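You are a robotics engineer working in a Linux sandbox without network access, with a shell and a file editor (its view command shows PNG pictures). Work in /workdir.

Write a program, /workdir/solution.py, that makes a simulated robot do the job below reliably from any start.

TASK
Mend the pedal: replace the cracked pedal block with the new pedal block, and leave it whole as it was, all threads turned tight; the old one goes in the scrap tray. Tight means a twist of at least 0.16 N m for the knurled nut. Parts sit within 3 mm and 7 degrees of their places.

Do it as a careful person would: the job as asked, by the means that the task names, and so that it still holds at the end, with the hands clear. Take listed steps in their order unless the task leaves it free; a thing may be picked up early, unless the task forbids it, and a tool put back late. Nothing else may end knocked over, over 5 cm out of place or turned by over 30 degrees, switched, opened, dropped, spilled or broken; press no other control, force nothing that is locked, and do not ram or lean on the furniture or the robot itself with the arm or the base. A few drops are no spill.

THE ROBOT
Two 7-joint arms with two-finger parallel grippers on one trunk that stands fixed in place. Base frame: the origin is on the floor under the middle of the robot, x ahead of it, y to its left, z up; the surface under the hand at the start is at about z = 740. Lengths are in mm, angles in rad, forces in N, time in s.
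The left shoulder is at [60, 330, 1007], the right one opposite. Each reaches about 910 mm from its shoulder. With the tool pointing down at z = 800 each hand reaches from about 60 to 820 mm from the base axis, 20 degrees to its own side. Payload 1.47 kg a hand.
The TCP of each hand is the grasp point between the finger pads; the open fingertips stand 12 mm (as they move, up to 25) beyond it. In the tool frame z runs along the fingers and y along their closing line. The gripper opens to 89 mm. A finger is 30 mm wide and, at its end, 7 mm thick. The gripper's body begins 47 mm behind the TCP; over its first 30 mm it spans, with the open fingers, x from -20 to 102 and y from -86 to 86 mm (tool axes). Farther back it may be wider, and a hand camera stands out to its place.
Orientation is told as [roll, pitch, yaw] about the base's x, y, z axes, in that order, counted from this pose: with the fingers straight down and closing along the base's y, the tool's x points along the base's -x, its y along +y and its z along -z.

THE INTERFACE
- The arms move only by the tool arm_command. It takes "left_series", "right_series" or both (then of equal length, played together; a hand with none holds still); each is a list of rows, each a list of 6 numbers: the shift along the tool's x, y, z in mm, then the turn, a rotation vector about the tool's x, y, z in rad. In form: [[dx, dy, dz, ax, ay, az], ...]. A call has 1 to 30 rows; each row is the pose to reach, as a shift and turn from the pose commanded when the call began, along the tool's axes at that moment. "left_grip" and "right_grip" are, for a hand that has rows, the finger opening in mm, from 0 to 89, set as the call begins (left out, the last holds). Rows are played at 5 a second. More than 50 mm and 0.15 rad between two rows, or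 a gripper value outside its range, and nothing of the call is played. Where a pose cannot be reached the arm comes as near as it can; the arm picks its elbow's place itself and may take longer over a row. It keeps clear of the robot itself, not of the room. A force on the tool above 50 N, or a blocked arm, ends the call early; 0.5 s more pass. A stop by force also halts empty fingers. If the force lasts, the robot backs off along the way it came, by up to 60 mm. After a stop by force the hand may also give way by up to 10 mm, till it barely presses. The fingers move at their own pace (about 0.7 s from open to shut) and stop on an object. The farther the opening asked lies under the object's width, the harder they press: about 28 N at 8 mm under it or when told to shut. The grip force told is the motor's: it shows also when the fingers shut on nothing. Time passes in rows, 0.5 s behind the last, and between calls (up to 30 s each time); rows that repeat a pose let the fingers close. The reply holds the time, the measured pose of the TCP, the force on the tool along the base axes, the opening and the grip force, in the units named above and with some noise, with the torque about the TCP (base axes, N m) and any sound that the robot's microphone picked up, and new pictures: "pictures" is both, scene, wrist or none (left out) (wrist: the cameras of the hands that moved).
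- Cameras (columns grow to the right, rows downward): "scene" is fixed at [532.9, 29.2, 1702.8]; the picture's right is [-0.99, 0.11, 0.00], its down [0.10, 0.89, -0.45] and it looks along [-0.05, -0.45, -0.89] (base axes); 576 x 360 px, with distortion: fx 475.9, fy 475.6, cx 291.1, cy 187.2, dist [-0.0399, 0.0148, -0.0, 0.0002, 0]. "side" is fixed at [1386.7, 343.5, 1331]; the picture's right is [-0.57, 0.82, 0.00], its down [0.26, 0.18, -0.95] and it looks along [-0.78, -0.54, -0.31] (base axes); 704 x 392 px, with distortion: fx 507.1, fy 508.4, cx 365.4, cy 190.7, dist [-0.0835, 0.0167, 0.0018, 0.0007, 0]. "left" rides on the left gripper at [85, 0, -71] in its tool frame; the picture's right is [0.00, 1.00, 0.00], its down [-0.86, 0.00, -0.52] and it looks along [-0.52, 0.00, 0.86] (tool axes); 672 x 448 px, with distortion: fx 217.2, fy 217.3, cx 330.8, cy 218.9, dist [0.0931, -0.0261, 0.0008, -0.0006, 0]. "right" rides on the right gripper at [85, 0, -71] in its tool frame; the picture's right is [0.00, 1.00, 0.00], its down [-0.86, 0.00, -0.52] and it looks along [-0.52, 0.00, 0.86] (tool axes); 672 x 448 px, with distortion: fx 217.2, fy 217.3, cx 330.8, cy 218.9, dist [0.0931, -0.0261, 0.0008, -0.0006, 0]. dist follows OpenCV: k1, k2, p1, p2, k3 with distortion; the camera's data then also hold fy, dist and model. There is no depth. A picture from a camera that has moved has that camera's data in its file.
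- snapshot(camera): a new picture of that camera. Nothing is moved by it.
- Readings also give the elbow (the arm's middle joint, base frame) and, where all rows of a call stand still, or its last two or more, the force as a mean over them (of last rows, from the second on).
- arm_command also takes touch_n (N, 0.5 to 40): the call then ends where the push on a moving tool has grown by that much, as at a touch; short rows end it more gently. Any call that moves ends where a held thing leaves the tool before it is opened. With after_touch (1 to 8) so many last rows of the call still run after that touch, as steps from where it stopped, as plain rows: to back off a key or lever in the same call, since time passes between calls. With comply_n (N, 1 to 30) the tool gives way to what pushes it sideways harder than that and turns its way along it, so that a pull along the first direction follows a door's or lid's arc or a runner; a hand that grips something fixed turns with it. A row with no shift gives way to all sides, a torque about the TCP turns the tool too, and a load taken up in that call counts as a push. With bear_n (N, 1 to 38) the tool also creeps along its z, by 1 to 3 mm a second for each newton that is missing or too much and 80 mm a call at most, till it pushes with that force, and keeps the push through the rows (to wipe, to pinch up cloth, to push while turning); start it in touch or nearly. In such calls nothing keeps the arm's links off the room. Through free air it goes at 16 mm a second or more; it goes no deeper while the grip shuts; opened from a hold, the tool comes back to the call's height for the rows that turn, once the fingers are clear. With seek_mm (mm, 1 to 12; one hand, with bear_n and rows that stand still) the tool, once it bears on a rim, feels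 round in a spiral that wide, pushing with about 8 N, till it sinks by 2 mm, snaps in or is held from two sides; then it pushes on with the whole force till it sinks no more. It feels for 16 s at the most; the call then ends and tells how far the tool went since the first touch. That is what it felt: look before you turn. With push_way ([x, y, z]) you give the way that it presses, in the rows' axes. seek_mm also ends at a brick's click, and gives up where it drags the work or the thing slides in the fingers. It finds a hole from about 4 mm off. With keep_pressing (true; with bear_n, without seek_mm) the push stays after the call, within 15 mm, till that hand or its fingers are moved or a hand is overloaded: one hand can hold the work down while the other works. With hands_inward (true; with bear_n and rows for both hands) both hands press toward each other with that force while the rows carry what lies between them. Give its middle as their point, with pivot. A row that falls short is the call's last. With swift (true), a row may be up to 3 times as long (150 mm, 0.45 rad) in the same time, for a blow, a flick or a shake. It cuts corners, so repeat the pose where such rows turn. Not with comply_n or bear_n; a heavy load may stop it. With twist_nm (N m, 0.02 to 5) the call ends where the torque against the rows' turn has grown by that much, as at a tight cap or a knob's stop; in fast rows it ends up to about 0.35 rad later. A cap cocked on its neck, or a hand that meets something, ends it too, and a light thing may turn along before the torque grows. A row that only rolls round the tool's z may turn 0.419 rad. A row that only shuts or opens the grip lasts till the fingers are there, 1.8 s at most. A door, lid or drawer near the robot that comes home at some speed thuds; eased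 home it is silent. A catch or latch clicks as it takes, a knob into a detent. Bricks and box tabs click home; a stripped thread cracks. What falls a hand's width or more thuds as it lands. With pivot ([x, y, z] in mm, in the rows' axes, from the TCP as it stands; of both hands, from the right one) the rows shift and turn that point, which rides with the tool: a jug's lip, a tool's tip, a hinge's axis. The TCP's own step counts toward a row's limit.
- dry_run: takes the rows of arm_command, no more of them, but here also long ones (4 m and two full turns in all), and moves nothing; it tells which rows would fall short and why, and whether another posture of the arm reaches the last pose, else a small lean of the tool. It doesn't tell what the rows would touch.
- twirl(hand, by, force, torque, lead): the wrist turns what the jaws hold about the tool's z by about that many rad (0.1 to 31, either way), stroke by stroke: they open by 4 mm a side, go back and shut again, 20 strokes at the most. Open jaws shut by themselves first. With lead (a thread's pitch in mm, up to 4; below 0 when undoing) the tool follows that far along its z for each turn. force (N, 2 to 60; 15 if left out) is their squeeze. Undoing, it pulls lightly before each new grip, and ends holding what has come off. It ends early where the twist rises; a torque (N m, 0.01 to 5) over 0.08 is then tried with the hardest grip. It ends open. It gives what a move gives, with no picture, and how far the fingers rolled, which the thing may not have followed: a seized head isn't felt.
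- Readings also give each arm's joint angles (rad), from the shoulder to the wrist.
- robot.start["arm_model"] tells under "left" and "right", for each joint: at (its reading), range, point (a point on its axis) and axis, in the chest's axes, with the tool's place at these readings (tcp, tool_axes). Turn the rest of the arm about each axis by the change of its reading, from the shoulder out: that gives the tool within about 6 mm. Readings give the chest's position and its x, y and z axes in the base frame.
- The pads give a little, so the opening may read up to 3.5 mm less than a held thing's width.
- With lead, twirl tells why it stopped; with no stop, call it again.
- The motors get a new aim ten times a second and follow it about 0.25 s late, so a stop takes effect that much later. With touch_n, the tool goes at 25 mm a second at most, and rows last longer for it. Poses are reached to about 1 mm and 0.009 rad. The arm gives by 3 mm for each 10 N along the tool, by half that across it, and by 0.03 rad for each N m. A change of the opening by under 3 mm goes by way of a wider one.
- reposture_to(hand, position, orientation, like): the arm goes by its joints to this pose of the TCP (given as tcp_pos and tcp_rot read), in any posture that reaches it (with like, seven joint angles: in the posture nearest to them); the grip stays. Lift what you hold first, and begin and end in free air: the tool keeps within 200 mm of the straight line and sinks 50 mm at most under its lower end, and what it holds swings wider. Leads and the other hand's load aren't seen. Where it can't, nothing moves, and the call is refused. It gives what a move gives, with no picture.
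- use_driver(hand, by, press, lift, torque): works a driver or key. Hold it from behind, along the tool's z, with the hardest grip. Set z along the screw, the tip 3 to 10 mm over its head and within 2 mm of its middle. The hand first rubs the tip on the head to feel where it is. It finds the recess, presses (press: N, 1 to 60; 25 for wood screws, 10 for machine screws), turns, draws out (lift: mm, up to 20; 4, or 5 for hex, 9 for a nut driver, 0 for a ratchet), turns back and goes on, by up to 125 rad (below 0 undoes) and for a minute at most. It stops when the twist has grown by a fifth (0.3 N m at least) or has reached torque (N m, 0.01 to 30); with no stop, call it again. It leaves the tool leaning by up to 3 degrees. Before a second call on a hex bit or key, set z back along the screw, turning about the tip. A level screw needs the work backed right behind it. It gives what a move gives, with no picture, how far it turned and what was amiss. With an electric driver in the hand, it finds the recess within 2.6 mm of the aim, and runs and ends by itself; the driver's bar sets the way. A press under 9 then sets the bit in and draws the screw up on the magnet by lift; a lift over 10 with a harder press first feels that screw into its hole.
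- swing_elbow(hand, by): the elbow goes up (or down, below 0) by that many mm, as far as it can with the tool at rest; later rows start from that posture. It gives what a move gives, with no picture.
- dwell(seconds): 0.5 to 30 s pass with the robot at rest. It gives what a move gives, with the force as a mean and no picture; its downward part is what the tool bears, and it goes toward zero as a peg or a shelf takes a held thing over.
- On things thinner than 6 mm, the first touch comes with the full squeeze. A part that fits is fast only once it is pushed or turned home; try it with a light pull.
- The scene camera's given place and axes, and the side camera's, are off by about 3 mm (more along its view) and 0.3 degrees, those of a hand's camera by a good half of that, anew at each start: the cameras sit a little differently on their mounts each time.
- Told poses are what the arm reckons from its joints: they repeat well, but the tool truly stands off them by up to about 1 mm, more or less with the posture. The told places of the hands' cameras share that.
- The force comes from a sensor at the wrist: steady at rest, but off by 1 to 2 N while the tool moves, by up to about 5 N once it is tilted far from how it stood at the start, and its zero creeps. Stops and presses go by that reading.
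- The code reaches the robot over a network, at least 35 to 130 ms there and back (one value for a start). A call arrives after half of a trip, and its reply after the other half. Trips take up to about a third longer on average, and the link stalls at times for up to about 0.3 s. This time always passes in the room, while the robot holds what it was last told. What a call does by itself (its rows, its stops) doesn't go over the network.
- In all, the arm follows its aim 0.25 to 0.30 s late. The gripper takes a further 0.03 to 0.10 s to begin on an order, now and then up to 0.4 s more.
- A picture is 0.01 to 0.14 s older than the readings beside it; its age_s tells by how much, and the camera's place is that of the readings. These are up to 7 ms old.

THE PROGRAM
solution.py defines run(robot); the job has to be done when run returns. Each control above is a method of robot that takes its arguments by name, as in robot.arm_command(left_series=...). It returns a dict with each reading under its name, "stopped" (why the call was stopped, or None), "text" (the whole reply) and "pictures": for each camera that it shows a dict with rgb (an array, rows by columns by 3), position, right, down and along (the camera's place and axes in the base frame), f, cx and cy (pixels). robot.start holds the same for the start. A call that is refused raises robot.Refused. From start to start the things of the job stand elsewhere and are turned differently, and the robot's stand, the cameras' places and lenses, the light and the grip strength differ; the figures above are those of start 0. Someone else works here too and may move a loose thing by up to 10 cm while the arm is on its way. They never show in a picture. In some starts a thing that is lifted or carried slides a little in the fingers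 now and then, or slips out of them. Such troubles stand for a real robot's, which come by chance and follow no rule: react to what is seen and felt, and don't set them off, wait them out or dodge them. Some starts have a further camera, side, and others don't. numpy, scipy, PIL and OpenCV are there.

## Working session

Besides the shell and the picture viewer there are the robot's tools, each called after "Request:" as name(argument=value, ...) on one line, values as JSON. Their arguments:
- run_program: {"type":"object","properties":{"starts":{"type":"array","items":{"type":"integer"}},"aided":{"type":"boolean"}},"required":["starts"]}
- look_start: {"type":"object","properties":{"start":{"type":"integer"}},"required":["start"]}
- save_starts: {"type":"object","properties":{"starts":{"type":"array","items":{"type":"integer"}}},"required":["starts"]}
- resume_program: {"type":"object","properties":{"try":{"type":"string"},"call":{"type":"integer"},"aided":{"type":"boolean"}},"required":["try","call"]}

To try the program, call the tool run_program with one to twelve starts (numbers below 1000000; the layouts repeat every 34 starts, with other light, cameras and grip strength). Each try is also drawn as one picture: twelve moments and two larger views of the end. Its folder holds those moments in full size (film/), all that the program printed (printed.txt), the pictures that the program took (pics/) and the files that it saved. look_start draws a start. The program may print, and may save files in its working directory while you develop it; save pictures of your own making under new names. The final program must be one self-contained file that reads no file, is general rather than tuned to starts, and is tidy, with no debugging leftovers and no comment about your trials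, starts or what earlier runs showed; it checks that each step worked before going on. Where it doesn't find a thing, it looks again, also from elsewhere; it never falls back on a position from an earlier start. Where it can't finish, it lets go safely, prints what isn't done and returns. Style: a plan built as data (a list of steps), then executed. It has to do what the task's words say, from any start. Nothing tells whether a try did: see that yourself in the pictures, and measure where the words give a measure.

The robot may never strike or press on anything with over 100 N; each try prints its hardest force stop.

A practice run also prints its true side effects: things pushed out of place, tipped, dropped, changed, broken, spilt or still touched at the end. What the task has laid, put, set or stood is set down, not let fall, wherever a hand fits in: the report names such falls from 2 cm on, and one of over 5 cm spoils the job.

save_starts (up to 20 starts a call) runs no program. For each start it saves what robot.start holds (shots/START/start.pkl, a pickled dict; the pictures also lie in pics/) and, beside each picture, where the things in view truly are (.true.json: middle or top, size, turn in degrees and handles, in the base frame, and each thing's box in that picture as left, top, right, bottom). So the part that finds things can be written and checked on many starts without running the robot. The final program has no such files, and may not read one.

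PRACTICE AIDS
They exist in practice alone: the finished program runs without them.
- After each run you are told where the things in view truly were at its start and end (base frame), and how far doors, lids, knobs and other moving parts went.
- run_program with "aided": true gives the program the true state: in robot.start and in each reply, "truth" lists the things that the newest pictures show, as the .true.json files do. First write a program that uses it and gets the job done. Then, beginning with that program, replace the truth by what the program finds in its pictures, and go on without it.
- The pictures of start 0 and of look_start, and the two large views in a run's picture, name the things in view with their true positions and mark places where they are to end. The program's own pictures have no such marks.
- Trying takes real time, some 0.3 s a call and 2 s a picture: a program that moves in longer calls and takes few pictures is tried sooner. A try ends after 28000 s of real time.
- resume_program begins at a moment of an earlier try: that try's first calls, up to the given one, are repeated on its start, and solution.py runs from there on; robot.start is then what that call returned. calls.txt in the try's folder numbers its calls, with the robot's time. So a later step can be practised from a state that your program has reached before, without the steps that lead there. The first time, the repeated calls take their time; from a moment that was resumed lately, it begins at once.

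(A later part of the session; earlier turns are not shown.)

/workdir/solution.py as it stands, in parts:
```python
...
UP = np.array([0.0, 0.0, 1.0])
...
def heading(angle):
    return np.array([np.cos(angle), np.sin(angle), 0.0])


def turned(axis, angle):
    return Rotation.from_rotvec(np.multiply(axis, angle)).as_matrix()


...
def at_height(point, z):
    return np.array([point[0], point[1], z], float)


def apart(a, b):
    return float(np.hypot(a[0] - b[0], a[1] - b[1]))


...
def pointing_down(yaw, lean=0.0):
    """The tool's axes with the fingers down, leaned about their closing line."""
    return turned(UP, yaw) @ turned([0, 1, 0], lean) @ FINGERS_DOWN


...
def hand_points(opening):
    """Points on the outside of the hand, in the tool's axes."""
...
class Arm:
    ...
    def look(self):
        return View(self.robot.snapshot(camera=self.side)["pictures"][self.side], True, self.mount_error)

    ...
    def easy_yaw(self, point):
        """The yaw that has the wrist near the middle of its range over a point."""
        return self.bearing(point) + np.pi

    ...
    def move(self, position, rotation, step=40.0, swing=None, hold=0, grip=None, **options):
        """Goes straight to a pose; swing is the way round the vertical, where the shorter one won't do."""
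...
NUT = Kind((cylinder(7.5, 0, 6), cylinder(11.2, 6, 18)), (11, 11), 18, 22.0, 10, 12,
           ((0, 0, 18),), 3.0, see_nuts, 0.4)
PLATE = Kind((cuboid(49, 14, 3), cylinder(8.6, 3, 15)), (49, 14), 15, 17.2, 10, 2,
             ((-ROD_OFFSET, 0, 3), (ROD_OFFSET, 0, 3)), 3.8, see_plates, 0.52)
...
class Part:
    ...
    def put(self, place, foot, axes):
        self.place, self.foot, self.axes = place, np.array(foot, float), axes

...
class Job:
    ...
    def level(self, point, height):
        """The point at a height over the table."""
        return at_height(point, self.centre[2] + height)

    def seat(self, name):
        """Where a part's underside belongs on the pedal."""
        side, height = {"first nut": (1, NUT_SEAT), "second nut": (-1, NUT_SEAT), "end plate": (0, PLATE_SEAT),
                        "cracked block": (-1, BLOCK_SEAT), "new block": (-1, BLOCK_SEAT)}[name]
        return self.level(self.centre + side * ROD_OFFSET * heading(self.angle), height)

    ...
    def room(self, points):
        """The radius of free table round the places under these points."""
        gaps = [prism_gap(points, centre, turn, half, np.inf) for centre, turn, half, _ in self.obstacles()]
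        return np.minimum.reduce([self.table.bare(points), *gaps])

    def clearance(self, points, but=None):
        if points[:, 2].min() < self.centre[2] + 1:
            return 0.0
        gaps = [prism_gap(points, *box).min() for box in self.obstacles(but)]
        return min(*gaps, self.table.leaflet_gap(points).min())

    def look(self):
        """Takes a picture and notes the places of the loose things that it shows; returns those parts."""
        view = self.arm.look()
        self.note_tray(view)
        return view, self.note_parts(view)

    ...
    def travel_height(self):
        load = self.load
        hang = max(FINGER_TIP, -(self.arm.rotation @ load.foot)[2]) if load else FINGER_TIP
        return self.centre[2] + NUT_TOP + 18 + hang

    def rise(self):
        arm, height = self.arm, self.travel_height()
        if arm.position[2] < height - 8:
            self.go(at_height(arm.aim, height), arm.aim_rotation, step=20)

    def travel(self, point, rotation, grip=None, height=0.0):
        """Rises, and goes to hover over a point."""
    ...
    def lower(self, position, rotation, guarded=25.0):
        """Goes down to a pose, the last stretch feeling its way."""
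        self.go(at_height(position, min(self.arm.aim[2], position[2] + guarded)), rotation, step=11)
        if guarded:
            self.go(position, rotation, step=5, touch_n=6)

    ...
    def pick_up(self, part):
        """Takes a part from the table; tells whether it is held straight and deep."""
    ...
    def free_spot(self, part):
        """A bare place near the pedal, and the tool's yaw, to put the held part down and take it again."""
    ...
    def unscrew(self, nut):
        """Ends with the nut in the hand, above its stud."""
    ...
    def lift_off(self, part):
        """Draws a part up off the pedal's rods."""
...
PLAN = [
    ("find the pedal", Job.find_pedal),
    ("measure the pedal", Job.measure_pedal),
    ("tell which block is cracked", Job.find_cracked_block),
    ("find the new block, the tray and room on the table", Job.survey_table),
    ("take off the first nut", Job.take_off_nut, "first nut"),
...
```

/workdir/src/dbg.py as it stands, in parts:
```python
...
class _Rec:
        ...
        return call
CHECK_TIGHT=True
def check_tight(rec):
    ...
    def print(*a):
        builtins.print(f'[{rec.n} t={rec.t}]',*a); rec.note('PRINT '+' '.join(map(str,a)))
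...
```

View /tmp/v.png

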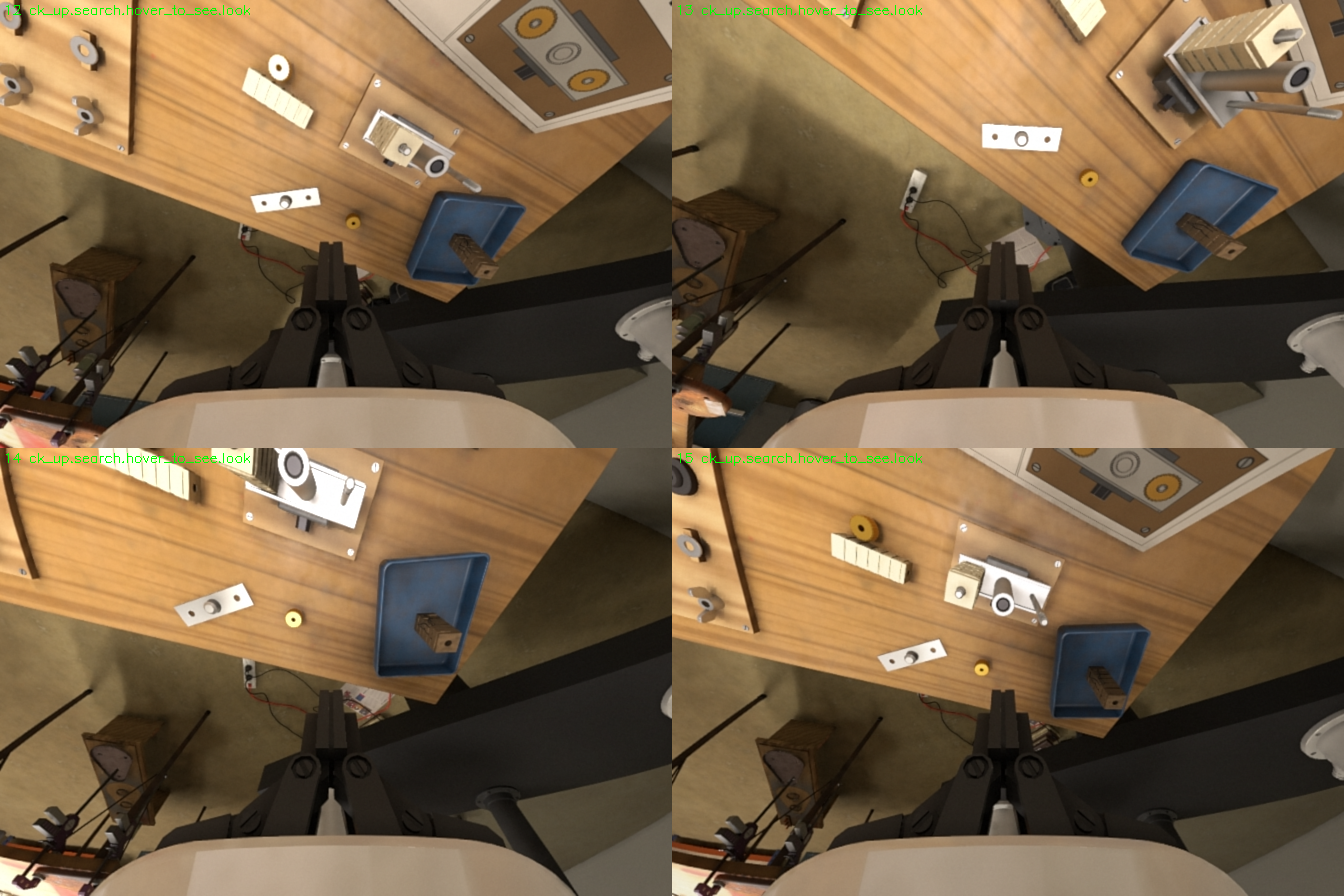

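```bash
cd /workdir && cp -r src src_v15 && cat > dev/drop1.py <<'E'


# ======== development only: deliberate drops, to gather pictures ========
TRUE_NAME={'first nut':'knurled nut','second nut':'knurled nut','end plate':'pedal end plate','cracked block':'cracked pedal block','new block':'pedal block'}
def look_round(job, point, height, close=False):
    arm=job.arm
    for twist in (-1.9,0,1.9):
        rot=pointing_down(arm.easy_yaw(point)+twist)
        try:
            job.travel(point,rot,60,height)
            if close:
                hand=hand_points(60)
                for h in np.arange(70,190,15):
                    p=job.level(point,h)
                    if job.clearance(p+hand@rot.T)>15:
                        job.lower(p,rot,0); break
            arm.look()
        except Setback as e: print('look',e)
def true_of(job,name,known):
    rec=job.robot
    for e in rec.pics[::-1][:3]:
        T=[t for t in e['truth'] if t['name']==TRUE_NAME[name] and all(np.linalg.norm(np.array(t['centre'])-k)>8 for k in known)]
        if T: return T[0]
def drop_test(job,name):
    part=job.parts[name]; arm=job.arm
    rng=np.random.default_rng(int(job.centre[0]*100)+len(name)+ord(name[0]))
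    if part.kind is NUT: job.unscrew(part)
    elif name=='new block': job.pick_up(part)
    else: job.lift_off(part)
    for rep in range(3):
        known=[job.level(job.seat('first nut'),134),job.level(job.seat('second nut'),134),job.level(job.seat('first nut'),86)]
        known+=[p.true for p in job.parts.values() if p is not part and hasattr(p,'true')]
        job.rise()
        if rep==0 and name!='new block': goal=job.tray[0] if name=='cracked block' else job.free_spot(part)[0]
        else: goal=job.centre
        p=at_height(arm.position+rng.uniform(0.1,1.0 if rep==0 else 0.6)*(goal-arm.position),job.travel_height())
        if rep and job.room(p[None])[0]>25: p[2]-=rng.uniform(0,70)
        rot=turned(heading(rng.uniform(0,6.3)),rng.uniform(0.03,0.25))@arm.aim_rotation
        arm.move(p,rot)
        v=heading(rng.uniform(0,6.3))*rng.uniform(0,40)
        arm.move(p+v,rot,step=10,grip=part.kind.width+4)
        part.put('lost',job.level(p,0),np.eye(3))
        look_round(job,part.foot,220)
        t=true_of(job,name,known)
        print('DROP',name,np.round(p),t and (t['centre'],t['tilt'],t['yaw'],t['foot_top_z'],'d=%.0f'%apart(t['centre'],p),'rel',np.round((np.array(t['centre'])-job.centre)@turned(UP,job.angle))))
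        part.place='gone'
        if not t or t['centre'][2]<700: return
        part.true=np.array(t['centre'])
        part.put('table',job.level(part.true,0),turned(UP,np.radians(t['yaw'])))
        look_round(job,job.level(part.true,0),0,True)
        if t['tilt']>5 and t['tilt']<175 or t['foot_top_z'][0]>742 or name=='cracked block' or rep==2 or (t['tilt']>5 and part.kind is PLATE):
            part.place='tray'; return
        try: job.pick_up(part)
        except Setback as e:
            print('pick',e); part.place='tray'; return
PLAN[4:]=[('drop',drop_test,n) for n in ('first nut','second nut','end plate','cracked block','new block')]
ATTEMPTS=1
_attempt=attempt
def attempt(job,what,*a):
    if what!='drop': return any(_attempt(job,what,*a) for _ in range(3))
    _attempt(job,what,*a); return True
E
sed -i 's/^CHECK_TIGHT=True/CHECK_TIGHT=False/' src/dbg.py
cat src/p?_*.py dev/drop1.py src/dbg.py > solution.py && python -m py_compile solution.py
```

```text
(no output)
```

Request:
run_program(starts=[117,118,119,120,122,124,126,127,128,129,130,131], aided=true)

```text
start 117: the program ran to its end; ended at 401 s after 273 calls; force stops 0; side effects: pedal plate on the floor; pedal block worn was dropped, not set down; picture: runs/016_start117/film.png
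truly, at the start (base frame, mm): pedal block middle [490.0, 583.0, 826.0], turned -90.0 degrees; pedal block middle [534.0, 686.0, 776.0], turned 33.0 degrees; pedal barrel middle [490.0, 550.0, 825.0], turned -90.0 degrees; pedal end plate middle [490.0, 550.0, 870.0], turned -90.0 degrees; knurled nut middle [490.0, 583.0, 874.0], turned -90.0 degrees; knurled nut middle [490.0, 517.0, 874.0], turned -90.0 degrees; cracked pedal block middle [490.0, 517.0, 826.0], turned -90.0 degrees; scrap tray top [386.0, 356.0, 744.0], turned -93.0 degrees; scrap tray middle [386.0, 356.0, 755.0], turned -93.0 degrees
truly, at the end (base frame, mm): pedal block middle [490.0, 583.0, 826.0], turned -90.0 degrees; pedal block middle [558.0, 496.0, 766.0], turned -92.0 degrees; pedal barrel middle [490.0, 550.0, 825.0], turned -90.0 degrees; pedal end plate middle [216.0, 749.0, 9.0], turned 24.0 degrees; knurled nut middle [458.0, 666.0, 751.0], turned 48.0 degrees; knurled nut middle [434.0, 528.0, 751.0], turned -90.0 degrees; cracked pedal block middle [536.0, 447.0, 752.0], turned -58.0 degrees; scrap tray top [386.0, 356.0, 744.0], turned -93.0 degrees; leaflet middle [680.0, 513.0, 873.0], turned -94.0 degrees; scrap tray middle [386.0, 356.0, 755.0], turned -93.0 degrees; nose spacer middle [606.0, 868.0, 771.0], turned -90.0 degrees; rubber pad middle [480.0, 868.0, 755.0], turned -90.0 degrees; saddle washer middle [417.0, 868.0, 758.0], turned -90.0 degrees; saddle wing nut middle [354.0, 868.0, 760.0], turned 0.0 degrees; coil spring middle [606.0, 932.0, 769.0], turned -90.0 degrees; spring cup middle [543.0, 932.0, 754.0], turned -90.0 degrees
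[53 t=100.9] DROP first nut [387. 544. 934.] ([385.0, 547.0, 749.0], 0, -59.0, [740.0, 758.0], 'd=4', 'rel', array([ -3., 105.,   9.]))
[91 t=148.3] DROP first nut [422. 548. 934.] ([424.0, 551.0, 749.0], 0, -61.0, [740.0, 758.0], 'd=4', 'rel', array([ 1., 66.,  9.]))
[126 t=191.1] DROP first nut [428. 555. 936.] ([458.0, 666.0, 751.0], 90, 48.0, [737.0, 766.0], 'd=114', 'rel', array([116.,  33.,  11.]))
[177 t=289.9] DROP second nut [448. 524. 934.] ([434.0, 526.0, 751.0], 90, -90.0, [736.0, 766.0], 'd=14', 'rel', array([-24.,  56.,  11.]))
[204 t=317.9] DROP end plate [439. 568. 931.] ([216.0, 749.0, 9.0], 121, 24.0, [-7.0, 26.0], 'd=287', 'rel', array([ 199.,  275., -731.]))
[222 t=341.5] DROP cracked block [463. 464. 969.] ([536.0, 447.0, 752.0], 90, -57.0, [740.0, 764.0], 'd=75', 'rel', array([-102.,  -46.,   12.]))
[259 t=384.8] DROP new block [523. 651. 968.] ([558.0, 496.0, 766.0], 117, -92.0, [739.0, 793.0], 'd=159', 'rel', array([-53., -68.,  26.]))
[273 t=401.0] The pedal is mended, and the cracked block is in the scrap tray.

start 118: the program ran to its end; ended at 442 s after 269 calls; force stops 0; side effects: pedal block worn was dropped, not set down; picture: runs/016_start118/film.png
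truly, at the start (base frame, mm): pedal block middle [653.0, 101.0, 826.0], turned -135.0 degrees; pedal block middle [716.0, 216.0, 776.0], turned -136.0 degrees; pedal barrel middle [629.0, 78.0, 825.0], turned -135.0 degrees; pedal end plate middle [629.0, 78.0, 870.0], turned -135.0 degrees; knurled nut middle [653.0, 101.0, 874.0], turned -135.0 degrees; knurled nut middle [606.0, 54.0, 874.0], turned -135.0 degrees; cracked pedal block middle [606.0, 54.0, 826.0], turned -135.0 degrees; scrap tray top [501.0, -11.0, 744.0], turned -131.0 degrees; scrap tray middle [501.0, -11.0, 755.0], turned -131.0 degrees
truly, at the end (base frame, mm): pedal block middle [653.0, 101.0, 826.0], turned -136.0 degrees; pedal block middle [576.0, 293.0, 754.0], turned -131.0 degrees; pedal barrel middle [629.0, 78.0, 825.0], turned -135.0 degrees; pedal end plate middle [528.0, 241.0, 748.0], turned -123.0 degrees; knurled nut middle [592.0, 125.0, 749.0], turned 69.0 degrees; knurled nut middle [459.0, 193.0, 751.0], turned 48.0 degrees; cracked pedal block middle [490.0, -50.0, 756.0], turned -124.0 degrees; scrap tray top [501.0, -12.0, 744.0], turned -131.0 degrees; saddle wing nut middle [758.0, 399.0, 760.0], turned -45.0 degrees; saddle washer middle [803.0, 354.0, 758.0], turned -135.0 degrees; saddle wing nut middle [803.0, 444.0, 760.0], turned -45.0 degrees; rubber pad middle [847.0, 310.0, 755.0], turned -135.0 degrees; saddle washer middle [848.0, 400.0, 758.0], turned -135.0 degrees; scrap tray middle [501.0, -12.0, 755.0], turned -131.0 degrees; rubber pad middle [892.0, 355.0, 755.0], turned -135.0 degrees; saddle wing nut middle [849.0, 489.0, 760.0], turned -45.0 degrees
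[55 t=113.1] DROP first nut [595. 134. 934.] ([544.0, 185.0, 749.0], 0, 67.0, [740.0, 758.0], 'd=73', 'rel', array([ 16., 137.,   8.]))
[93 t=163.6] DROP first nut [595. 121. 935.] ([592.0, 125.0, 749.0], 0, 67.0, [740.0, 758.0], 'd=5', 'rel', array([ 7., 60.,  8.]))
[104 t=174.9] pick the hand has no way to the first nut
[141 t=259.8] DROP second nut [579.  89. 935.] ([459.0, 193.0, 751.0], 90, 48.0, [737.0, 765.0], 'd=159', 'rel', array([-39., 202.,  10.]))
[174 t=307.8] DROP end plate [628. 102. 931.] ([528.0, 240.0, 748.0], 0, -126.0, [740.0, 756.0], 'd=170', 'rel', array([ 43., 187.,   7.]))
[200 t=346.1] drop: the end plate has left the fingers
[218 t=373.1] DROP cracked block [499.  -5. 968.] ([490.0, -50.0, 756.0], 90, -124.0, [744.0, 768.0], 'd=46', 'rel', array([-189.,    8.,   15.]))
[255 t=421.8] DROP new block [648. 106. 969.] ([576.0, 293.0, 754.0], 87, -131.0, [740.0, 768.0], 'd=200', 'rel', array([115., 190.,  13.]))
[269 t=441.5] The pedal is mended, and the cracked block is in the scrap tray.

start 119: the program ran to its end; ended at 375 s after 232 calls; force stops 0; side effects: pedal nut on the floor; pedal block worn was dropped, not set down; picture: runs/016_start119/film.png
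truly, at the start (base frame, mm): pedal block middle [582.0, 101.0, 826.0], turned -135.0 degrees; pedal block middle [481.0, 237.0, 776.0], turned 79.0 degrees; pedal barrel middle [559.0, 78.0, 825.0], turned -135.0 degrees; pedal end plate middle [559.0, 78.0, 870.0], turned -135.0 degrees; knurled nut middle [582.0, 101.0, 874.0], turned -135.0 degrees; knurled nut middle [535.0, 54.0, 874.0], turned -135.0 degrees; cracked pedal block middle [535.0, 54.0, 826.0], turned -135.0 degrees; scrap tray top [449.0, -36.0, 744.0], turned -117.0 degrees; scrap tray middle [449.0, -36.0, 755.0], turned -117.0 degrees
truly, at the end (base frame, mm): pedal block middle [582.0, 101.0, 826.0], turned -134.0 degrees; pedal block middle [550.0, 197.0, 752.0], turned 80.0 degrees; pedal barrel middle [559.0, 78.0, 825.0], turned -135.0 degrees; pedal end plate middle [657.0, 99.0, 748.0], turned 1.0 degrees; knurled nut middle [-150.0, -1053.0, 11.0], turned 125.0 degrees; knurled nut middle [446.0, 43.0, 751.0], turned 79.0 degrees; cracked pedal block middle [647.0, 56.0, 752.0], turned 102.0 degrees; scrap tray top [449.0, -36.0, 744.0], turned -117.0 degrees; saddle washer middle [732.0, 354.0, 758.0], turned -135.0 degrees; saddle wing nut middle [687.0, 399.0, 760.0], turned -45.0 degrees; rubber pad middle [776.0, 310.0, 755.0], turned -135.0 degrees; scrap tray middle [449.0, -36.0, 755.0], turned -117.0 degrees; leaflet middle [738.0, -37.0, 873.0], turned -135.0 degrees; saddle washer middle [777.0, 400.0, 758.0], turned -135.0 degrees; saddle wing nut middle [733.0, 444.0, 760.0], turned -45.0 degrees; nose spacer middle [866.0, 221.0, 771.0], turned -135.0 degrees
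[55 t=109.0] DROP first nut [555. 107. 933.] ([522.0, 148.0, 749.0], 0, 160.0, [740.0, 758.0], 'd=53', 'rel', array([23., 76., 10.]))
[92 t=155.7] DROP first nut [524. 128. 935.] ([-150.0, -1053.0, 11.0], 90, 125.0, [-3.0, 25.0], 'd=1360', 'rel', array([-1300.,  -301.,  -728.]))
[129 t=245.5] DROP second nut [510.  73. 933.] ([-150.0, -1053.0, 11.0], 90, 125.0, [-3.0, 25.0], 'd=1306', 'rel', array([-1300.,  -301.,  -728.]))
[148 t=265.4] DROP end plate [600. 115. 930.] ([659.0, 98.0, 748.0], 180, -54.0, [740.0, 756.0], 'd=62', 'rel', array([ 85., -56.,   8.]))
[181 t=309.8] DROP cracked block [495.  13. 968.] ([647.0, 56.0, 752.0], 90, 102.0, [740.0, 764.0], 'd=158', 'rel', array([ 47., -78.,  12.]))
[218 t=354.5] DROP new block [495. 209. 967.] ([550.0, 197.0, 752.0], 90, 80.0, [740.0, 764.0], 'd=56', 'rel', array([78., 91., 12.]))
[232 t=374.6] The pedal is mended, and the cracked block is in the scrap tray.

start 120: the program ran to its end; ended at 297 s after 181 calls; force stops 0; side effects: pedal nut on the floor; pedal block worn was dropped, not set down; picture: runs/016_start120/film.png
truly, at the start (base frame, mm): pedal block middle [617.0, 136.0, 826.0], turned -135.0 degrees; pedal block middle [484.0, 155.0, 776.0], turned -86.0 degrees; pedal barrel middle [594.0, 113.0, 825.0], turned -135.0 degrees; pedal end plate middle [594.0, 113.0, 870.0], turned -135.0 degrees; knurled nut middle [617.0, 136.0, 874.0], turned -135.0 degrees; knurled nut middle [571.0, 90.0, 874.0], turned -135.0 degrees; cracked pedal block middle [571.0, 90.0, 826.0], turned -135.0 degrees; scrap tray top [457.0, 2.0, 744.0], turned -127.0 degrees; scrap tray middle [457.0, 2.0, 755.0], turned -127.0 degrees
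truly, at the end (base frame, mm): pedal block middle [617.0, 136.0, 826.0], turned -135.0 degrees; pedal block middle [477.0, 159.0, 776.0], turned -101.0 degrees; pedal barrel middle [594.0, 113.0, 825.0], turned -135.0 degrees; pedal end plate middle [509.0, 165.0, 748.0], turned -106.0 degrees; knurled nut middle [-139.0, 305.0, 11.0], turned 177.0 degrees; knurled nut middle [419.0, 51.0, 753.0], turned 134.0 degrees; cracked pedal block middle [681.0, 95.0, 752.0], turned -48.0 degrees; scrap tray top [457.0, 2.0, 744.0], turned -127.0 degrees; scrap tray middle [457.0, 2.0, 755.0], turned -127.0 degrees; leaflet middle [748.0, 8.0, 873.0], turned -137.0 degrees; saddle wing nut middle [723.0, 434.0, 760.0], turned -45.0 degrees; saddle washer middle [767.0, 390.0, 758.0], turned -135.0 degrees
[55 t=106.6] DROP first nut [570. 214. 933.] ([-139.0, 305.0, 11.0], 90, 177.0, [-1.0, 23.0], 'd=715', 'rel', array([-385.,  652., -729.]))
[91 t=190.3] DROP second nut [566. 132. 933.] ([-139.0, 305.0, 11.0], 90, 177.0, [-1.0, 23.0], 'd=726', 'rel', array([-385.,  652., -729.]))
[110 t=211.3] DROP end plate [652. 178. 931.] ([509.0, 165.0, 748.0], 0, -106.0, [740.0, 756.0], 'd=143', 'rel', array([-24.,  96.,   8.]))
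[124 t=228.9] pick the hand has no way to the end plate
[143 t=255.8] DROP cracked block [524.  55. 968.] ([681.0, 95.0, 752.0], 90, -48.0, [740.0, 764.0], 'd=162', 'rel', array([ 49., -75.,  12.]))
[181 t=297.4] drop: the new block doesn't keep its place
[181 t=297.4] The pedal is mended, and the cracked block is in the scrap tray.

start 122: the program ran to its end; ended at 502 s after 326 calls; force stops 0; side effects: pedal block worn was dropped, not set down; picture: runs/016_start122/film.png
truly, at the start (base frame, mm): pedal block middle [582.0, 101.0, 826.0], turned -135.0 degrees; pedal block middle [485.0, 178.0, 776.0], turned 26.0 degrees; pedal barrel middle [559.0, 78.0, 825.0], turned -135.0 degrees; pedal end plate middle [559.0, 78.0, 870.0], turned -135.0 degrees; knurled nut middle [582.0, 101.0, 874.0], turned -135.0 degrees; knurled nut middle [535.0, 54.0, 874.0], turned -135.0 degrees; cracked pedal block middle [535.0, 54.0, 826.0], turned -135.0 degrees; scrap tray top [406.0, 61.0, 744.0], turned -164.0 degrees; scrap tray middle [406.0, 61.0, 755.0], turned -164.0 degrees; leaflet middle [686.0, -72.0, 873.0], turned -132.0 degrees
truly, at the end (base frame, mm): pedal block middle [582.0, 101.0, 826.0], turned -135.0 degrees; pedal block middle [482.0, 184.0, 776.0], turned 25.0 degrees; pedal barrel middle [559.0, 78.0, 825.0], turned -135.0 degrees; pedal end plate middle [609.0, 194.0, 749.0], turned -161.0 degrees; knurled nut middle [621.0, 161.0, 749.0], turned 4.0 degrees; knurled nut middle [163.0, 59.0, 57.0], turned 171.0 degrees; cracked pedal block middle [501.0, 159.0, 752.0], turned -68.0 degrees; scrap tray top [406.0, 61.0, 744.0], turned -164.0 degrees; scrap tray middle [406.0, 61.0, 755.0], turned -164.0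 degrees; leaflet middle [686.0, -72.0, 873.0], turned -132.0 degrees; saddle washer middle [732.0, 354.0, 758.0], turned -135.0 degrees; saddle wing nut middle [687.0, 399.0, 760.0], turned -45.0 degrees; rubber pad middle [776.0, 310.0, 755.0], turned -135.0 degrees; saddle washer middle [777.0, 400.0, 758.0], turned -135.0 degrees; nose spacer middle [866.0, 221.0, 771.0], turned -135.0 degrees; saddle wing nut middle [733.0, 444.0, 760.0], turned -45.0 degrees
[55 t=110.1] DROP first nut [548. 204. 933.] ([679.0, 142.0, 749.0], 180, 86.0, [740.0, 758.0], 'd=144', 'rel', array([131., -40.,   9.]))
[94 t=160.7] DROP first nut [660. 133. 909.] ([641.0, 184.0, 749.0], 0, 22.0, [740.0, 758.0], 'd=55', 'rel', array([134.,  16.,   9.]))
[133 t=212.2] DROP first nut [622. 160. 892.] ([622.0, 161.0, 749.0], 0, 21.0, [740.0, 758.0], 'd=1', 'rel', array([104.,  14.,   9.]))
[185 t=316.8] DROP second nut [564. 203. 934.] ([564.0, 203.0, 749.0], 0, 46.0, [740.0, 758.0], 'd=1', 'rel', array([93., 84.,  9.]))
[223 t=365.4] DROP second nut [562. 155. 934.] ([163.0, 59.0, 57.0], 50, 171.0, [40.0, 74.0], 'd=410', 'rel', array([-292.,  268., -683.]))
[242 t=389.8] DROP end plate [565. 171. 932.] ([564.0, 174.0, 748.0], 0, -136.0, [740.0, 756.0], 'd=3', 'rel', array([72., 64.,  8.]))
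[279 t=436.4] DROP end plate [564. 161. 931.] ([609.0, 194.0, 749.0], 121, -161.0, [733.0, 766.0], 'd=56', 'rel', array([118.,  46.,   9.]))
[312 t=483.7] DROP cracked block [475.  57. 968.] ([501.0, 159.0, 752.0], 90, -68.0, [740.0, 764.0], 'd=105', 'rel', array([17., 98., 12.]))
[326 t=501.9] drop: the hand has no way to the new block
[326 t=501.9] The pedal is mended, and the cracked block is in the scrap tray.

start 124: the program ran to its end; ended at 591 s after 406 calls; force stops 0; side effects: pedal block worn was dropped, not set down; pedal plate was dropped, not set down; picture: runs/016_start124/film.png
truly, at the start (base frame, mm): pedal block middle [490.0, 583.0, 826.0], turned -90.0 degrees; pedal block middle [471.0, 659.0, 776.0], turned 36.0 degrees; pedal barrel middle [490.0, 550.0, 825.0], turned -90.0 degrees; pedal end plate middle [490.0, 550.0, 870.0], turned -90.0 degrees; knurled nut middle [490.0, 583.0, 874.0], turned -90.0 degrees; knurled nut middle [490.0, 517.0, 874.0], turned -90.0 degrees; cracked pedal block middle [490.0, 517.0, 826.0], turned -90.0 degrees; scrap tray top [387.0, 377.0, 744.0], turned -77.0 degrees; scrap tray middle [387.0, 377.0, 755.0], turned -77.0 degrees
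truly, at the end (base frame, mm): pedal block middle [490.0, 583.0, 826.0], turned -92.0 degrees; pedal block middle [537.0, 638.0, 757.0], turned -160.0 degrees; pedal barrel middle [490.0, 550.0, 825.0], turned -90.0 degrees; pedal end plate middle [401.0, 598.0, 748.0], turned -95.0 degrees; knurled nut middle [377.0, 461.0, 751.0], turned 80.0 degrees; knurled nut middle [331.0, 588.0, 749.0], turned -130.0 degrees; cracked pedal block middle [449.0, 359.0, 775.0], turned -123.0 degrees; scrap tray top [387.0, 376.0, 744.0], turned -78.0 degrees; leaflet middle [652.0, 548.0, 873.0], turned -89.0 degrees; nose spacer middle [606.0, 868.0, 771.0], turned -90.0 degrees; rubber pad middle [480.0, 868.0, 755.0], turned -90.0 degrees; saddle washer middle [417.0, 868.0, 758.0], turned -90.0 degrees; saddle wing nut middle [354.0, 868.0, 760.0], turned 0.0 degrees; spring cup middle [543.0, 932.0, 754.0], turned -90.0 degrees; coil spring middle [606.0, 932.0, 769.0], turned -90.0 degrees; rubber pad middle [480.0, 932.0, 755.0], turned -90.0 degrees
[53 t=101.7] DROP first nut [416. 556. 934.] ([417.0, 547.0, 749.0], 0, -63.0, [740.0, 758.0], 'd=9', 'rel', array([-3., 73.,  8.]))
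[90 t=148.8] DROP first nut [423. 553. 936.] ([377.0, 461.0, 751.0], 90, 80.0, [739.0, 763.0], 'd=103', 'rel', array([-89., 113.,  10.]))
[140 t=249.1] DROP second nut [395. 534. 934.] ([394.0, 535.0, 749.0], 0, -51.0, [740.0, 758.0], 'd=1', 'rel', array([-15.,  96.,   8.]))
[178 t=294.8] DROP second nut [420. 540. 935.] ([412.0, 538.0, 749.0], 0, -48.0, [740.0, 758.0], 'd=8', 'rel', array([-12.,  78.,   8.]))
[215 t=343.0] DROP second nut [452. 542. 936.] ([331.0, 588.0, 749.0], 180, -130.0, [740.0, 758.0], 'd=130', 'rel', array([ 38., 159.,   8.]))
[249 t=388.5] DROP end plate [447. 592. 931.] ([406.0, 597.0, 748.0], 0, -141.0, [740.0, 756.0], 'd=42', 'rel', array([47., 84.,  7.]))
[287 t=435.2] DROP end plate [419. 591. 914.] ([404.0, 606.0, 748.0], 0, -97.0, [740.0, 756.0], 'd=21', 'rel', array([56., 86.,  7.]))
[323 t=481.9] DROP end plate [451. 575. 932.] ([401.0, 598.0, 748.0], 0, -95.0, [740.0, 756.0], 'd=55', 'rel', array([48., 89.,  7.]))
[356 t=528.6] DROP cracked block [419. 387. 969.] ([449.0, 359.0, 775.0], 60, -123.0, [742.0, 807.0], 'd=41', 'rel', array([-191.,   41.,   34.]))
[392 t=575.4] DROP new block [474. 640. 968.] ([537.0, 638.0, 757.0], 89, -160.0, [740.0, 774.0], 'd=63', 'rel', array([ 88., -47.,  16.]))
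[406 t=591.0] The pedal is mended, and the cracked block is in the scrap tray.

start 126: the program ran to its end; ended at 326 s after 188 calls; force stops 0; side effects: pedal block worn on the floor; pedal plate on the floor; pedal block worn was dropped, not set down; picture: runs/016_start126/film.png
truly, at the start (base frame, mm): pedal block middle [617.0, 66.0, 826.0], turned -135.0 degrees; pedal block middle [689.0, 190.0, 776.0], turned 0.0 degrees; pedal barrel middle [594.0, 42.0, 825.0], turned -135.0 degrees; pedal end plate middle [594.0, 42.0, 870.0], turned -135.0 degrees; knurled nut middle [617.0, 66.0, 874.0], turned -135.0 degrees; knurled nut middle [571.0, 19.0, 874.0], turned -135.0 degrees; cracked pedal block middle [571.0, 19.0, 826.0], turned -135.0 degrees; scrap tray top [458.0, -38.0, 744.0], turned -136.0 degrees; scrap tray middle [458.0, -38.0, 755.0], turned -136.0 degrees
truly, at the end (base frame, mm): pedal block middle [617.0, 66.0, 826.0], turned -135.0 degrees; pedal block middle [656.0, 162.0, 752.0], turned 97.0 degrees; pedal barrel middle [594.0, 42.0, 825.0], turned -135.0 degrees; pedal end plate middle [360.0, 268.0, 9.0], turned 43.0 degrees; knurled nut middle [586.0, 84.0, 761.0], turned 28.0 degrees; knurled nut middle [483.0, 116.0, 751.0], turned 43.0 degrees; cracked pedal block middle [171.0, -773.0, 12.0], turned 116.0 degrees; scrap tray top [458.0, -38.0, 744.0], turned -136.0 degrees; saddle washer middle [767.0, 319.0, 758.0], turned -135.0 degrees; rubber pad middle [812.0, 274.0, 755.0], turned -135.0 degrees; saddle wing nut middle [723.0, 363.0, 760.0], turned -45.0 degrees; nose spacer middle [901.0, 185.0, 771.0], turned -135.0 degrees; leaflet middle [718.0, -91.0, 873.0], turned -132.0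 degrees; saddle washer middle [812.0, 364.0, 758.0], turned -135.0 degrees; rubber pad middle [857.0, 320.0, 755.0], turned -135.0 degrees; spring cup middle [902.0, 275.0, 754.0], turned -135.0 degrees
[55 t=111.6] DROP first nut [555. 113. 934.] ([586.0, 84.0, 761.0], 180, 28.0, [752.0, 770.0], 'd=42', 'rel', array([24., 35., 21.]))
[101 t=205.7] DROP second nut [554.  60. 935.] ([483.0, 116.0, 751.0], 90, 43.0, [737.0, 766.0], 'd=90', 'rel', array([-26., 130.,  11.]))
[134 t=251.0] DROP end plate [590.  92. 931.] ([360.0, 268.0, 9.0], 121, 43.0, [-7.0, 26.0], 'd=290', 'rel', array([  -6.,  325., -731.]))
[152 t=278.5] DROP cracked block [530.  -1. 968.] ([171.0, -773.0, 12.0], 90, 116.0, [0.0, 24.0], 'd=851', 'rel', array([-876., -277., -728.]))
[174 t=306.5] DROP new block [614.  75. 968.] ([656.0, 162.0, 752.0], 90, 97.0, [740.0, 764.0], 'd=97', 'rel', array([128.,  41.,  12.]))
[188 t=325.5] The pedal is mended, and the cracked block is in the scrap tray.

start 127: the program ran to its end; ended at 518 s after 326 calls; force stops 0; side effects: seat nut was pushed out of place; pedal block worn was dropped, not set down; picture: runs/016_start127/film.png
truly, at the start (base frame, mm): pedal block middle [582.0, 172.0, 826.0], turned -135.0 degrees; pedal block middle [593.0, 427.0, 776.0], turned 161.0 degrees; pedal barrel middle [559.0, 148.0, 825.0], turned -135.0 degrees; pedal end plate middle [559.0, 148.0, 870.0], turned -135.0 degrees; knurled nut middle [582.0, 172.0, 874.0], turned -135.0 degrees; knurled nut middle [535.0, 125.0, 874.0], turned -135.0 degrees; cracked pedal block middle [535.0, 125.0, 826.0], turned -135.0 degrees; scrap tray top [405.0, 64.0, 744.0], turned -147.0 degrees; scrap tray middle [405.0, 64.0, 755.0], turned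 -147.0 degrees
truly, at the end (base frame, mm): pedal block middle [582.0, 172.0, 826.0], turned -135.0 degrees; pedal block middle [680.0, 439.0, 761.0], turned -78.0 degrees; pedal barrel middle [559.0, 148.0, 825.0], turned -135.0 degrees; pedal end plate middle [644.0, 252.0, 748.0], turned -130.0 degrees; knurled nut middle [479.0, 237.0, 749.0], turned 0.0 degrees; knurled nut middle [500.0, 354.0, 751.0], turned 5.0 degrees; cracked pedal block middle [396.0, 51.0, 756.0], turned 94.0 degrees; scrap tray top [405.0, 64.0, 744.0], turned -147.0 degrees; saddle wing nut middle [705.0, 481.0, 760.0], turned -5.0 degrees; saddle washer middle [732.0, 425.0, 758.0], turned -135.0 degrees; saddle wing nut middle [733.0, 515.0, 760.0], turned -45.0 degrees; saddle washer middle [777.0, 470.0, 758.0], turned -135.0 degrees; rubber pad middle [776.0, 380.0, 755.0], turned -135.0 degrees; rubber pad middle [822.0, 426.0, 755.0], turned -135.0 degrees; saddle wing nut middle [778.0, 560.0, 760.0], turned -45.0 degrees; saddle washer middle [822.0, 515.0, 758.0], turned -135.0 degrees
[60 t=117.8] DROP first nut [514. 211. 934.] ([435.0, 291.0, 749.0], 180, -3.0, [740.0, 758.0], 'd=112', 'rel', array([ 13., 188.,   8.]))
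[107 t=182.0] DROP first nut [480. 240. 869.] ([479.0, 237.0, 749.0], 180, 0.0, [740.0, 758.0], 'd=3', 'rel', array([  6., 119.,   8.]))
[162 t=251.5] pick the first nut doesn't keep its place
[196 t=331.3] DROP second nut [547. 204. 935.] ([500.0, 354.0, 751.0], 90, 5.0, [736.0, 766.0], 'd=157', 'rel', array([103., 187.,  10.]))
[230 t=379.3] DROP end plate [650. 250. 931.] ([645.0, 251.0, 748.0], 0, -130.0, [740.0, 756.0], 'd=5', 'rel', array([133.,  12.,   7.]))
[256 t=416.2] drop: the end plate has left the fingers
[275 t=443.7] DROP cracked block [453.  84. 968.] ([396.0, 51.0, 756.0], 90, 94.0, [744.0, 768.0], 'd=66', 'rel', array([-184.,   46.,   15.]))
[312 t=496.5] DROP new block [565. 195. 969.] ([680.0, 439.0, 761.0], 90, -78.0, [749.0, 773.0], 'd=270', 'rel', array([291., 120.,  20.]))
[326 t=517.8] The pedal is mended, and the cracked block is in the scrap tray.

start 128: the program ran to its end; ended at 373 s after 233 calls; force stops 0; side effects: pedal block worn was dropped, not set down; picture: runs/016_start128/film.png
truly, at the start (base frame, mm): pedal block middle [617.0, 66.0, 826.0], turned -135.0 degrees; pedal block middle [607.0, 149.0, 776.0], turned 165.0 degrees; pedal barrel middle [594.0, 42.0, 825.0], turned -135.0 degrees; pedal end plate middle [594.0, 42.0, 870.0], turned -135.0 degrees; knurled nut middle [617.0, 66.0, 874.0], turned -135.0 degrees; knurled nut middle [571.0, 19.0, 874.0], turned -135.0 degrees; cracked pedal block middle [571.0, 19.0, 826.0], turned -135.0 degrees; scrap tray top [396.0, -4.0, 744.0], turned -130.0 degrees; scrap tray middle [396.0, -4.0, 755.0], turned -130.0 degrees
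truly, at the end (base frame, mm): pedal block middle [617.0, 66.0, 826.0], turned -135.0 degrees; pedal block middle [620.0, 194.0, 752.0], turned 164.0 degrees; pedal barrel middle [594.0, 42.0, 825.0], turned -135.0 degrees; pedal end plate middle [560.0, 114.0, 749.0], turned -161.0 degrees; knurled nut middle [494.0, 153.0, 751.0], turned 163.0 degrees; knurled nut middle [556.0, 156.0, 749.0], turned 30.0 degrees; cracked pedal block middle [377.0, 44.0, 770.0], turned -166.0 degrees; scrap tray top [396.0, -3.0, 744.0], turned -130.0 degrees; leaflet middle [749.0, -52.0, 873.0], turned -132.0 degrees; scrap tray middle [396.0, -3.0, 755.0], turned -130.0 degrees; saddle washer middle [767.0, 319.0, 758.0], turned -135.0 degrees; rubber pad middle [812.0, 274.0, 755.0], turned -135.0 degrees; saddle wing nut middle [723.0, 363.0, 760.0], turned -45.0 degrees; nose spacer middle [901.0, 185.0, 771.0], turned -135.0 degrees; saddle washer middle [812.0, 364.0, 758.0], turned -135.0 degrees; rubber pad middle [857.0, 320.0, 755.0], turned -135.0 degrees
[55 t=107.1] DROP first nut [594.  71. 934.] ([494.0, 153.0, 751.0], 90, 163.0, [736.0, 766.0], 'd=130', 'rel', array([  8., 149.,  11.]))
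[107 t=217.2] DROP second nut [612.  70. 933.] ([556.0, 156.0, 749.0], 180, 30.0, [740.0, 758.0], 'd=103', 'rel', array([ 54., 107.,   9.]))
[155 t=277.5] pick the second nut doesn't keep its place
[173 t=297.9] DROP end plate [636. 103. 931.] ([560.0, 114.0, 749.0], 121, -161.0, [733.0, 766.0], 'd=77', 'rel', array([27., 75.,  9.]))
[206 t=340.8] DROP cracked block [391.  -9. 968.] ([377.0, 44.0, 770.0], 65, -166.0, [743.0, 797.0], 'd=55', 'rel', array([-152.,  155.,   30.]))
[233 t=372.8] drop: the new block is nowhere to be seen
[233 t=372.8] The pedal is mended, and the cracked block is in the scrap tray.

start 129: the program ran to its end; ended at 482 s after 302 calls; force stops 0; side effects: pedal block worn on the floor; pedal nut on the floor; pedal block worn was dropped, not set down; picture: runs/016_start129/film.png
truly, at the start (base frame, mm): pedal block middle [540.0, 533.0, 826.0], turned -90.0 degrees; pedal block middle [463.0, 598.0, 776.0], turned -119.0 degrees; pedal barrel middle [540.0, 500.0, 825.0], turned -90.0 degrees; pedal end plate middle [540.0, 500.0, 870.0], turned -90.0 degrees; knurled nut middle [540.0, 533.0, 874.0], turned -90.0 degrees; knurled nut middle [540.0, 467.0, 874.0], turned -90.0 degrees; cracked pedal block middle [540.0, 467.0, 826.0], turned -90.0 degrees; scrap tray top [492.0, 327.0, 744.0], turned -102.0 degrees; scrap tray middle [492.0, 327.0, 755.0], turned -102.0 degrees
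truly, at the end (base frame, mm): pedal block middle [540.0, 533.0, 826.0], turned -90.0 degrees; pedal block middle [446.0, 563.0, 762.0], turned -111.0 degrees; pedal barrel middle [540.0, 500.0, 825.0], turned -90.0 degrees; pedal end plate middle [438.0, 537.0, 749.0], turned 75.0 degrees; knurled nut middle [-132.0, 576.0, 11.0], turned -7.0 degrees; knurled nut middle [454.0, 511.0, 749.0], turned -18.0 degrees; cracked pedal block middle [438.0, 179.0, 12.0], turned 91.0 degrees; scrap tray top [492.0, 327.0, 744.0], turned -102.0 degrees; scrap tray middle [492.0, 327.0, 755.0], turned -102.0 degrees; saddle wing nut middle [404.0, 818.0, 760.0], turned 0.0 degrees; leaflet middle [733.0, 498.0, 873.0], turned -86.0 degrees; saddle wing nut middle [404.0, 882.0, 760.0], turned 0.0 degrees; nose spacer middle [656.0, 818.0, 771.0], turned -90.0 degrees; rubber pad middle [530.0, 882.0, 755.0], turned -90.0 degrees; spring cup middle [593.0, 882.0, 754.0], turned -90.0 degrees; coil spring middle [656.0, 882.0, 769.0], turned -90.0 degrees
[56 t=119.1] DROP first nut [466. 513. 934.] ([380.0, 591.0, 749.0], 180, -85.0, [740.0, 758.0], 'd=116', 'rel', array([ 92., 160.,   8.]))
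[94 t=169.9] DROP first nut [413. 572. 880.] ([410.0, 581.0, 749.0], 180, -87.0, [740.0, 758.0], 'd=9', 'rel', array([ 82., 130.,   8.]))
[133 t=219.2] DROP first nut [448. 557. 880.] ([470.0, 539.0, 749.0], 0, -25.0, [740.0, 758.0], 'd=29', 'rel', array([39., 70.,  8.]))
[186 t=328.4] DROP second nut [475. 465. 934.] ([454.0, 510.0, 749.0], 180, -19.0, [740.0, 758.0], 'd=49', 'rel', array([10., 87.,  8.]))
[229 t=387.4] DROP second nut [489. 523. 936.] None
[248 t=410.6] DROP end plate [535. 579. 931.] None
[266 t=436.0] DROP cracked block [529. 426. 968.] None
[288 t=462.2] DROP new block [510. 539. 969.] ([446.0, 563.0, 762.0], 91, -111.0, [746.0, 778.0], 'd=68', 'rel', array([63., 94., 21.]))
[302 t=481.4] The pedal is mended, and the cracked block is in the scrap tray.

start 130: the program ran to its end; ended at 377 s after 232 calls; force stops 0; side effects: pedal nut on the floor; picture: runs/016_start130/film.png
truly, at the start (base frame, mm): pedal block middle [582.0, 101.0, 826.0], turned -135.0 degrees; pedal block middle [626.0, 173.0, 776.0], turned -150.0 degrees; pedal barrel middle [559.0, 78.0, 825.0], turned -135.0 degrees; pedal end plate middle [559.0, 78.0, 870.0], turned -135.0 degrees; knurled nut middle [582.0, 101.0, 874.0], turned -135.0 degrees; knurled nut middle [535.0, 54.0, 874.0], turned -135.0 degrees; cracked pedal block middle [535.0, 54.0, 826.0], turned -135.0 degrees; scrap tray top [408.0, 15.0, 744.0], turned -125.0 degrees; scrap tray middle [408.0, 15.0, 755.0], turned -125.0 degrees; leaflet middle [729.0, -43.0, 873.0], turned -136.0 degrees
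truly, at the end (base frame, mm): pedal block middle [582.0, 101.0, 826.0], turned -135.0 degrees; pedal block middle [807.0, 213.0, 752.0], turned 43.0 degrees; pedal barrel middle [559.0, 78.0, 825.0], turned -135.0 degrees; pedal end plate middle [559.0, 78.0, 870.0], turned -135.0 degrees; knurled nut middle [543.0, 154.0, 749.0], turned -30.0 degrees; knurled nut middle [793.0, 3297.0, 11.0], turned 67.0 degrees; cracked pedal block middle [535.0, 54.0, 826.0], turned -135.0 degrees; scrap tray top [408.0, 15.0, 744.0], turned -125.0 degrees; nose spacer middle [865.0, 221.0, 771.0], turned -135.0 degrees; rubber pad middle [776.0, 310.0, 755.0], turned -135.0 degrees; coil spring middle [911.0, 266.0, 769.0], turned -135.0 degrees; spring cup middle [866.0, 310.0, 754.0], turned -135.0 degrees; rubber pad middle [822.0, 355.0, 755.0], turned -135.0 degrees; saddle washer middle [732.0, 354.0, 758.0], turned -135.0 degrees; coil spring middle [956.0, 311.0, 769.0], turned -135.0 degrees; spring cup middle [911.0, 356.0, 754.0], turned -135.0 degrees
[55 t=111.9] DROP first nut [566. 110. 935.] ([522.0, 305.0, 749.0], 0, -29.0, [740.0, 758.0], 'd=200', 'rel', array([136., 186.,   8.]))
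[94 t=162.7] DROP first nut [534. 226. 886.] ([529.0, 225.0, 749.0], 0, -31.0, [740.0, 758.0], 'd=5', 'rel', array([ 84., 125.,   8.]))
[131 t=211.2] DROP first nut [543. 156. 935.] ([543.0, 154.0, 749.0], 0, -30.0, [740.0, 758.0], 'd=2', 'rel', array([43., 65.,  8.]))
[182 t=312.2] DROP second nut [509. 100. 935.] ([762.0, 3225.0, 11.0], 90, -113.0, [-4.0, 26.0], 'd=3135', 'rel', array([2375., 2075., -730.]))
[189 t=321.3] drop: the end plate has left the fingers
[196 t=330.2] drop: the fingers missed the cracked block
[218 t=355.6] DROP new block [581. 109. 970.] ([807.0, 213.0, 752.0], 90, 43.0, [740.0, 764.0], 'd=248', 'rel', array([271., -81.,  11.]))
[232 t=376.8] The pedal is mended, and the cracked block is in the scrap tray.

start 131: the program ran to its end; ended at 378 s after 231 calls; force stops 0; side effects: pedal nut on the floor; pedal nut on the floor; pedal block worn was dropped, not set down; picture: runs/016_start131/film.png
truly, at the start (base frame, mm): pedal block middle [582.0, 101.0, 826.0], turned -135.0 degrees; pedal block middle [590.0, 219.0, 776.0], turned -10.0 degrees; pedal barrel middle [559.0, 78.0, 825.0], turned -135.0 degrees; pedal end plate middle [559.0, 78.0, 870.0], turned -135.0 degrees; knurled nut middle [582.0, 101.0, 874.0], turned -135.0 degrees; knurled nut middle [535.0, 54.0, 874.0], turned -135.0 degrees; cracked pedal block middle [535.0, 54.0, 826.0], turned -135.0 degrees; scrap tray top [383.0, 47.0, 744.0], turned -163.0 degrees; scrap tray middle [383.0, 47.0, 755.0], turned -163.0 degrees; leaflet middle [707.0, -56.0, 873.0], turned -135.0 degrees
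truly, at the end (base frame, mm): pedal block middle [582.0, 101.0, 826.0], turned -135.0 degrees; pedal block middle [661.0, 389.0, 767.0], turned -130.0 degrees; pedal barrel middle [559.0, 78.0, 825.0], turned -135.0 degrees; pedal end plate middle [726.0, 194.0, 748.0], turned 43.0 degrees; knurled nut middle [-38.0, 559.0, 11.0], turned 60.0 degrees; knurled nut middle [-515.0, 73.0, 11.0], turned 138.0 degrees; cracked pedal block middle [358.0, 29.0, 771.0], turned -163.0 degrees; scrap tray top [383.0, 47.0, 744.0], turned -163.0 degrees; saddle wing nut middle [687.0, 403.0, 762.0], turned -47.0 degrees; saddle washer middle [732.0, 354.0, 758.0], turned -135.0 degrees; saddle wing nut middle [733.0, 444.0, 760.0], turned -45.0 degrees; saddle washer middle [777.0, 400.0, 758.0], turned -135.0 degrees; rubber pad middle [776.0, 310.0, 755.0], turned -135.0 degrees; saddle wing nut middle [778.0, 489.0, 760.0], turned -45.0 degrees; rubber pad middle [822.0, 355.0, 755.0], turned -135.0 degrees; saddle washer middle [822.0, 445.0, 758.0], turned -135.0 degrees
[55 t=108.3] DROP first nut [548. 119. 934.] ([-38.0, 559.0, 11.0], 90, 60.0, [-2.0, 24.0], 'd=733', 'rel', array([ -80.,  761., -729.]))
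[92 t=192.7] DROP second nut [524.  70. 933.] ([-38.0, 559.0, 11.0], 90, 60.0, [-2.0, 24.0], 'd=745', 'rel', array([ -80.,  761., -729.]))
[111 t=212.7] DROP end plate [606. 122. 931.] ([726.0, 194.0, 748.0], 0, 43.0, [740.0, 756.0], 'd=140', 'rel', array([200., -38.,   8.]))
[162 t=287.7] pick the end plate doesn't keep its place
[180 t=313.3] DROP cracked block [376.  67. 968.] ([358.0, 29.0, 771.0], 64, -163.0, [743.0, 800.0], 'd=42', 'rel', array([-177.,  107.,   31.]))
[217 t=358.9] DROP new block [575. 161. 968.] ([661.0, 389.0, 767.0], 61, -130.0, [739.0, 795.0], 'd=244', 'rel', array([292., 146.,  27.]))
[231 t=377.8] The pedal is mended, and the cracked block is in the scrap tray.
```

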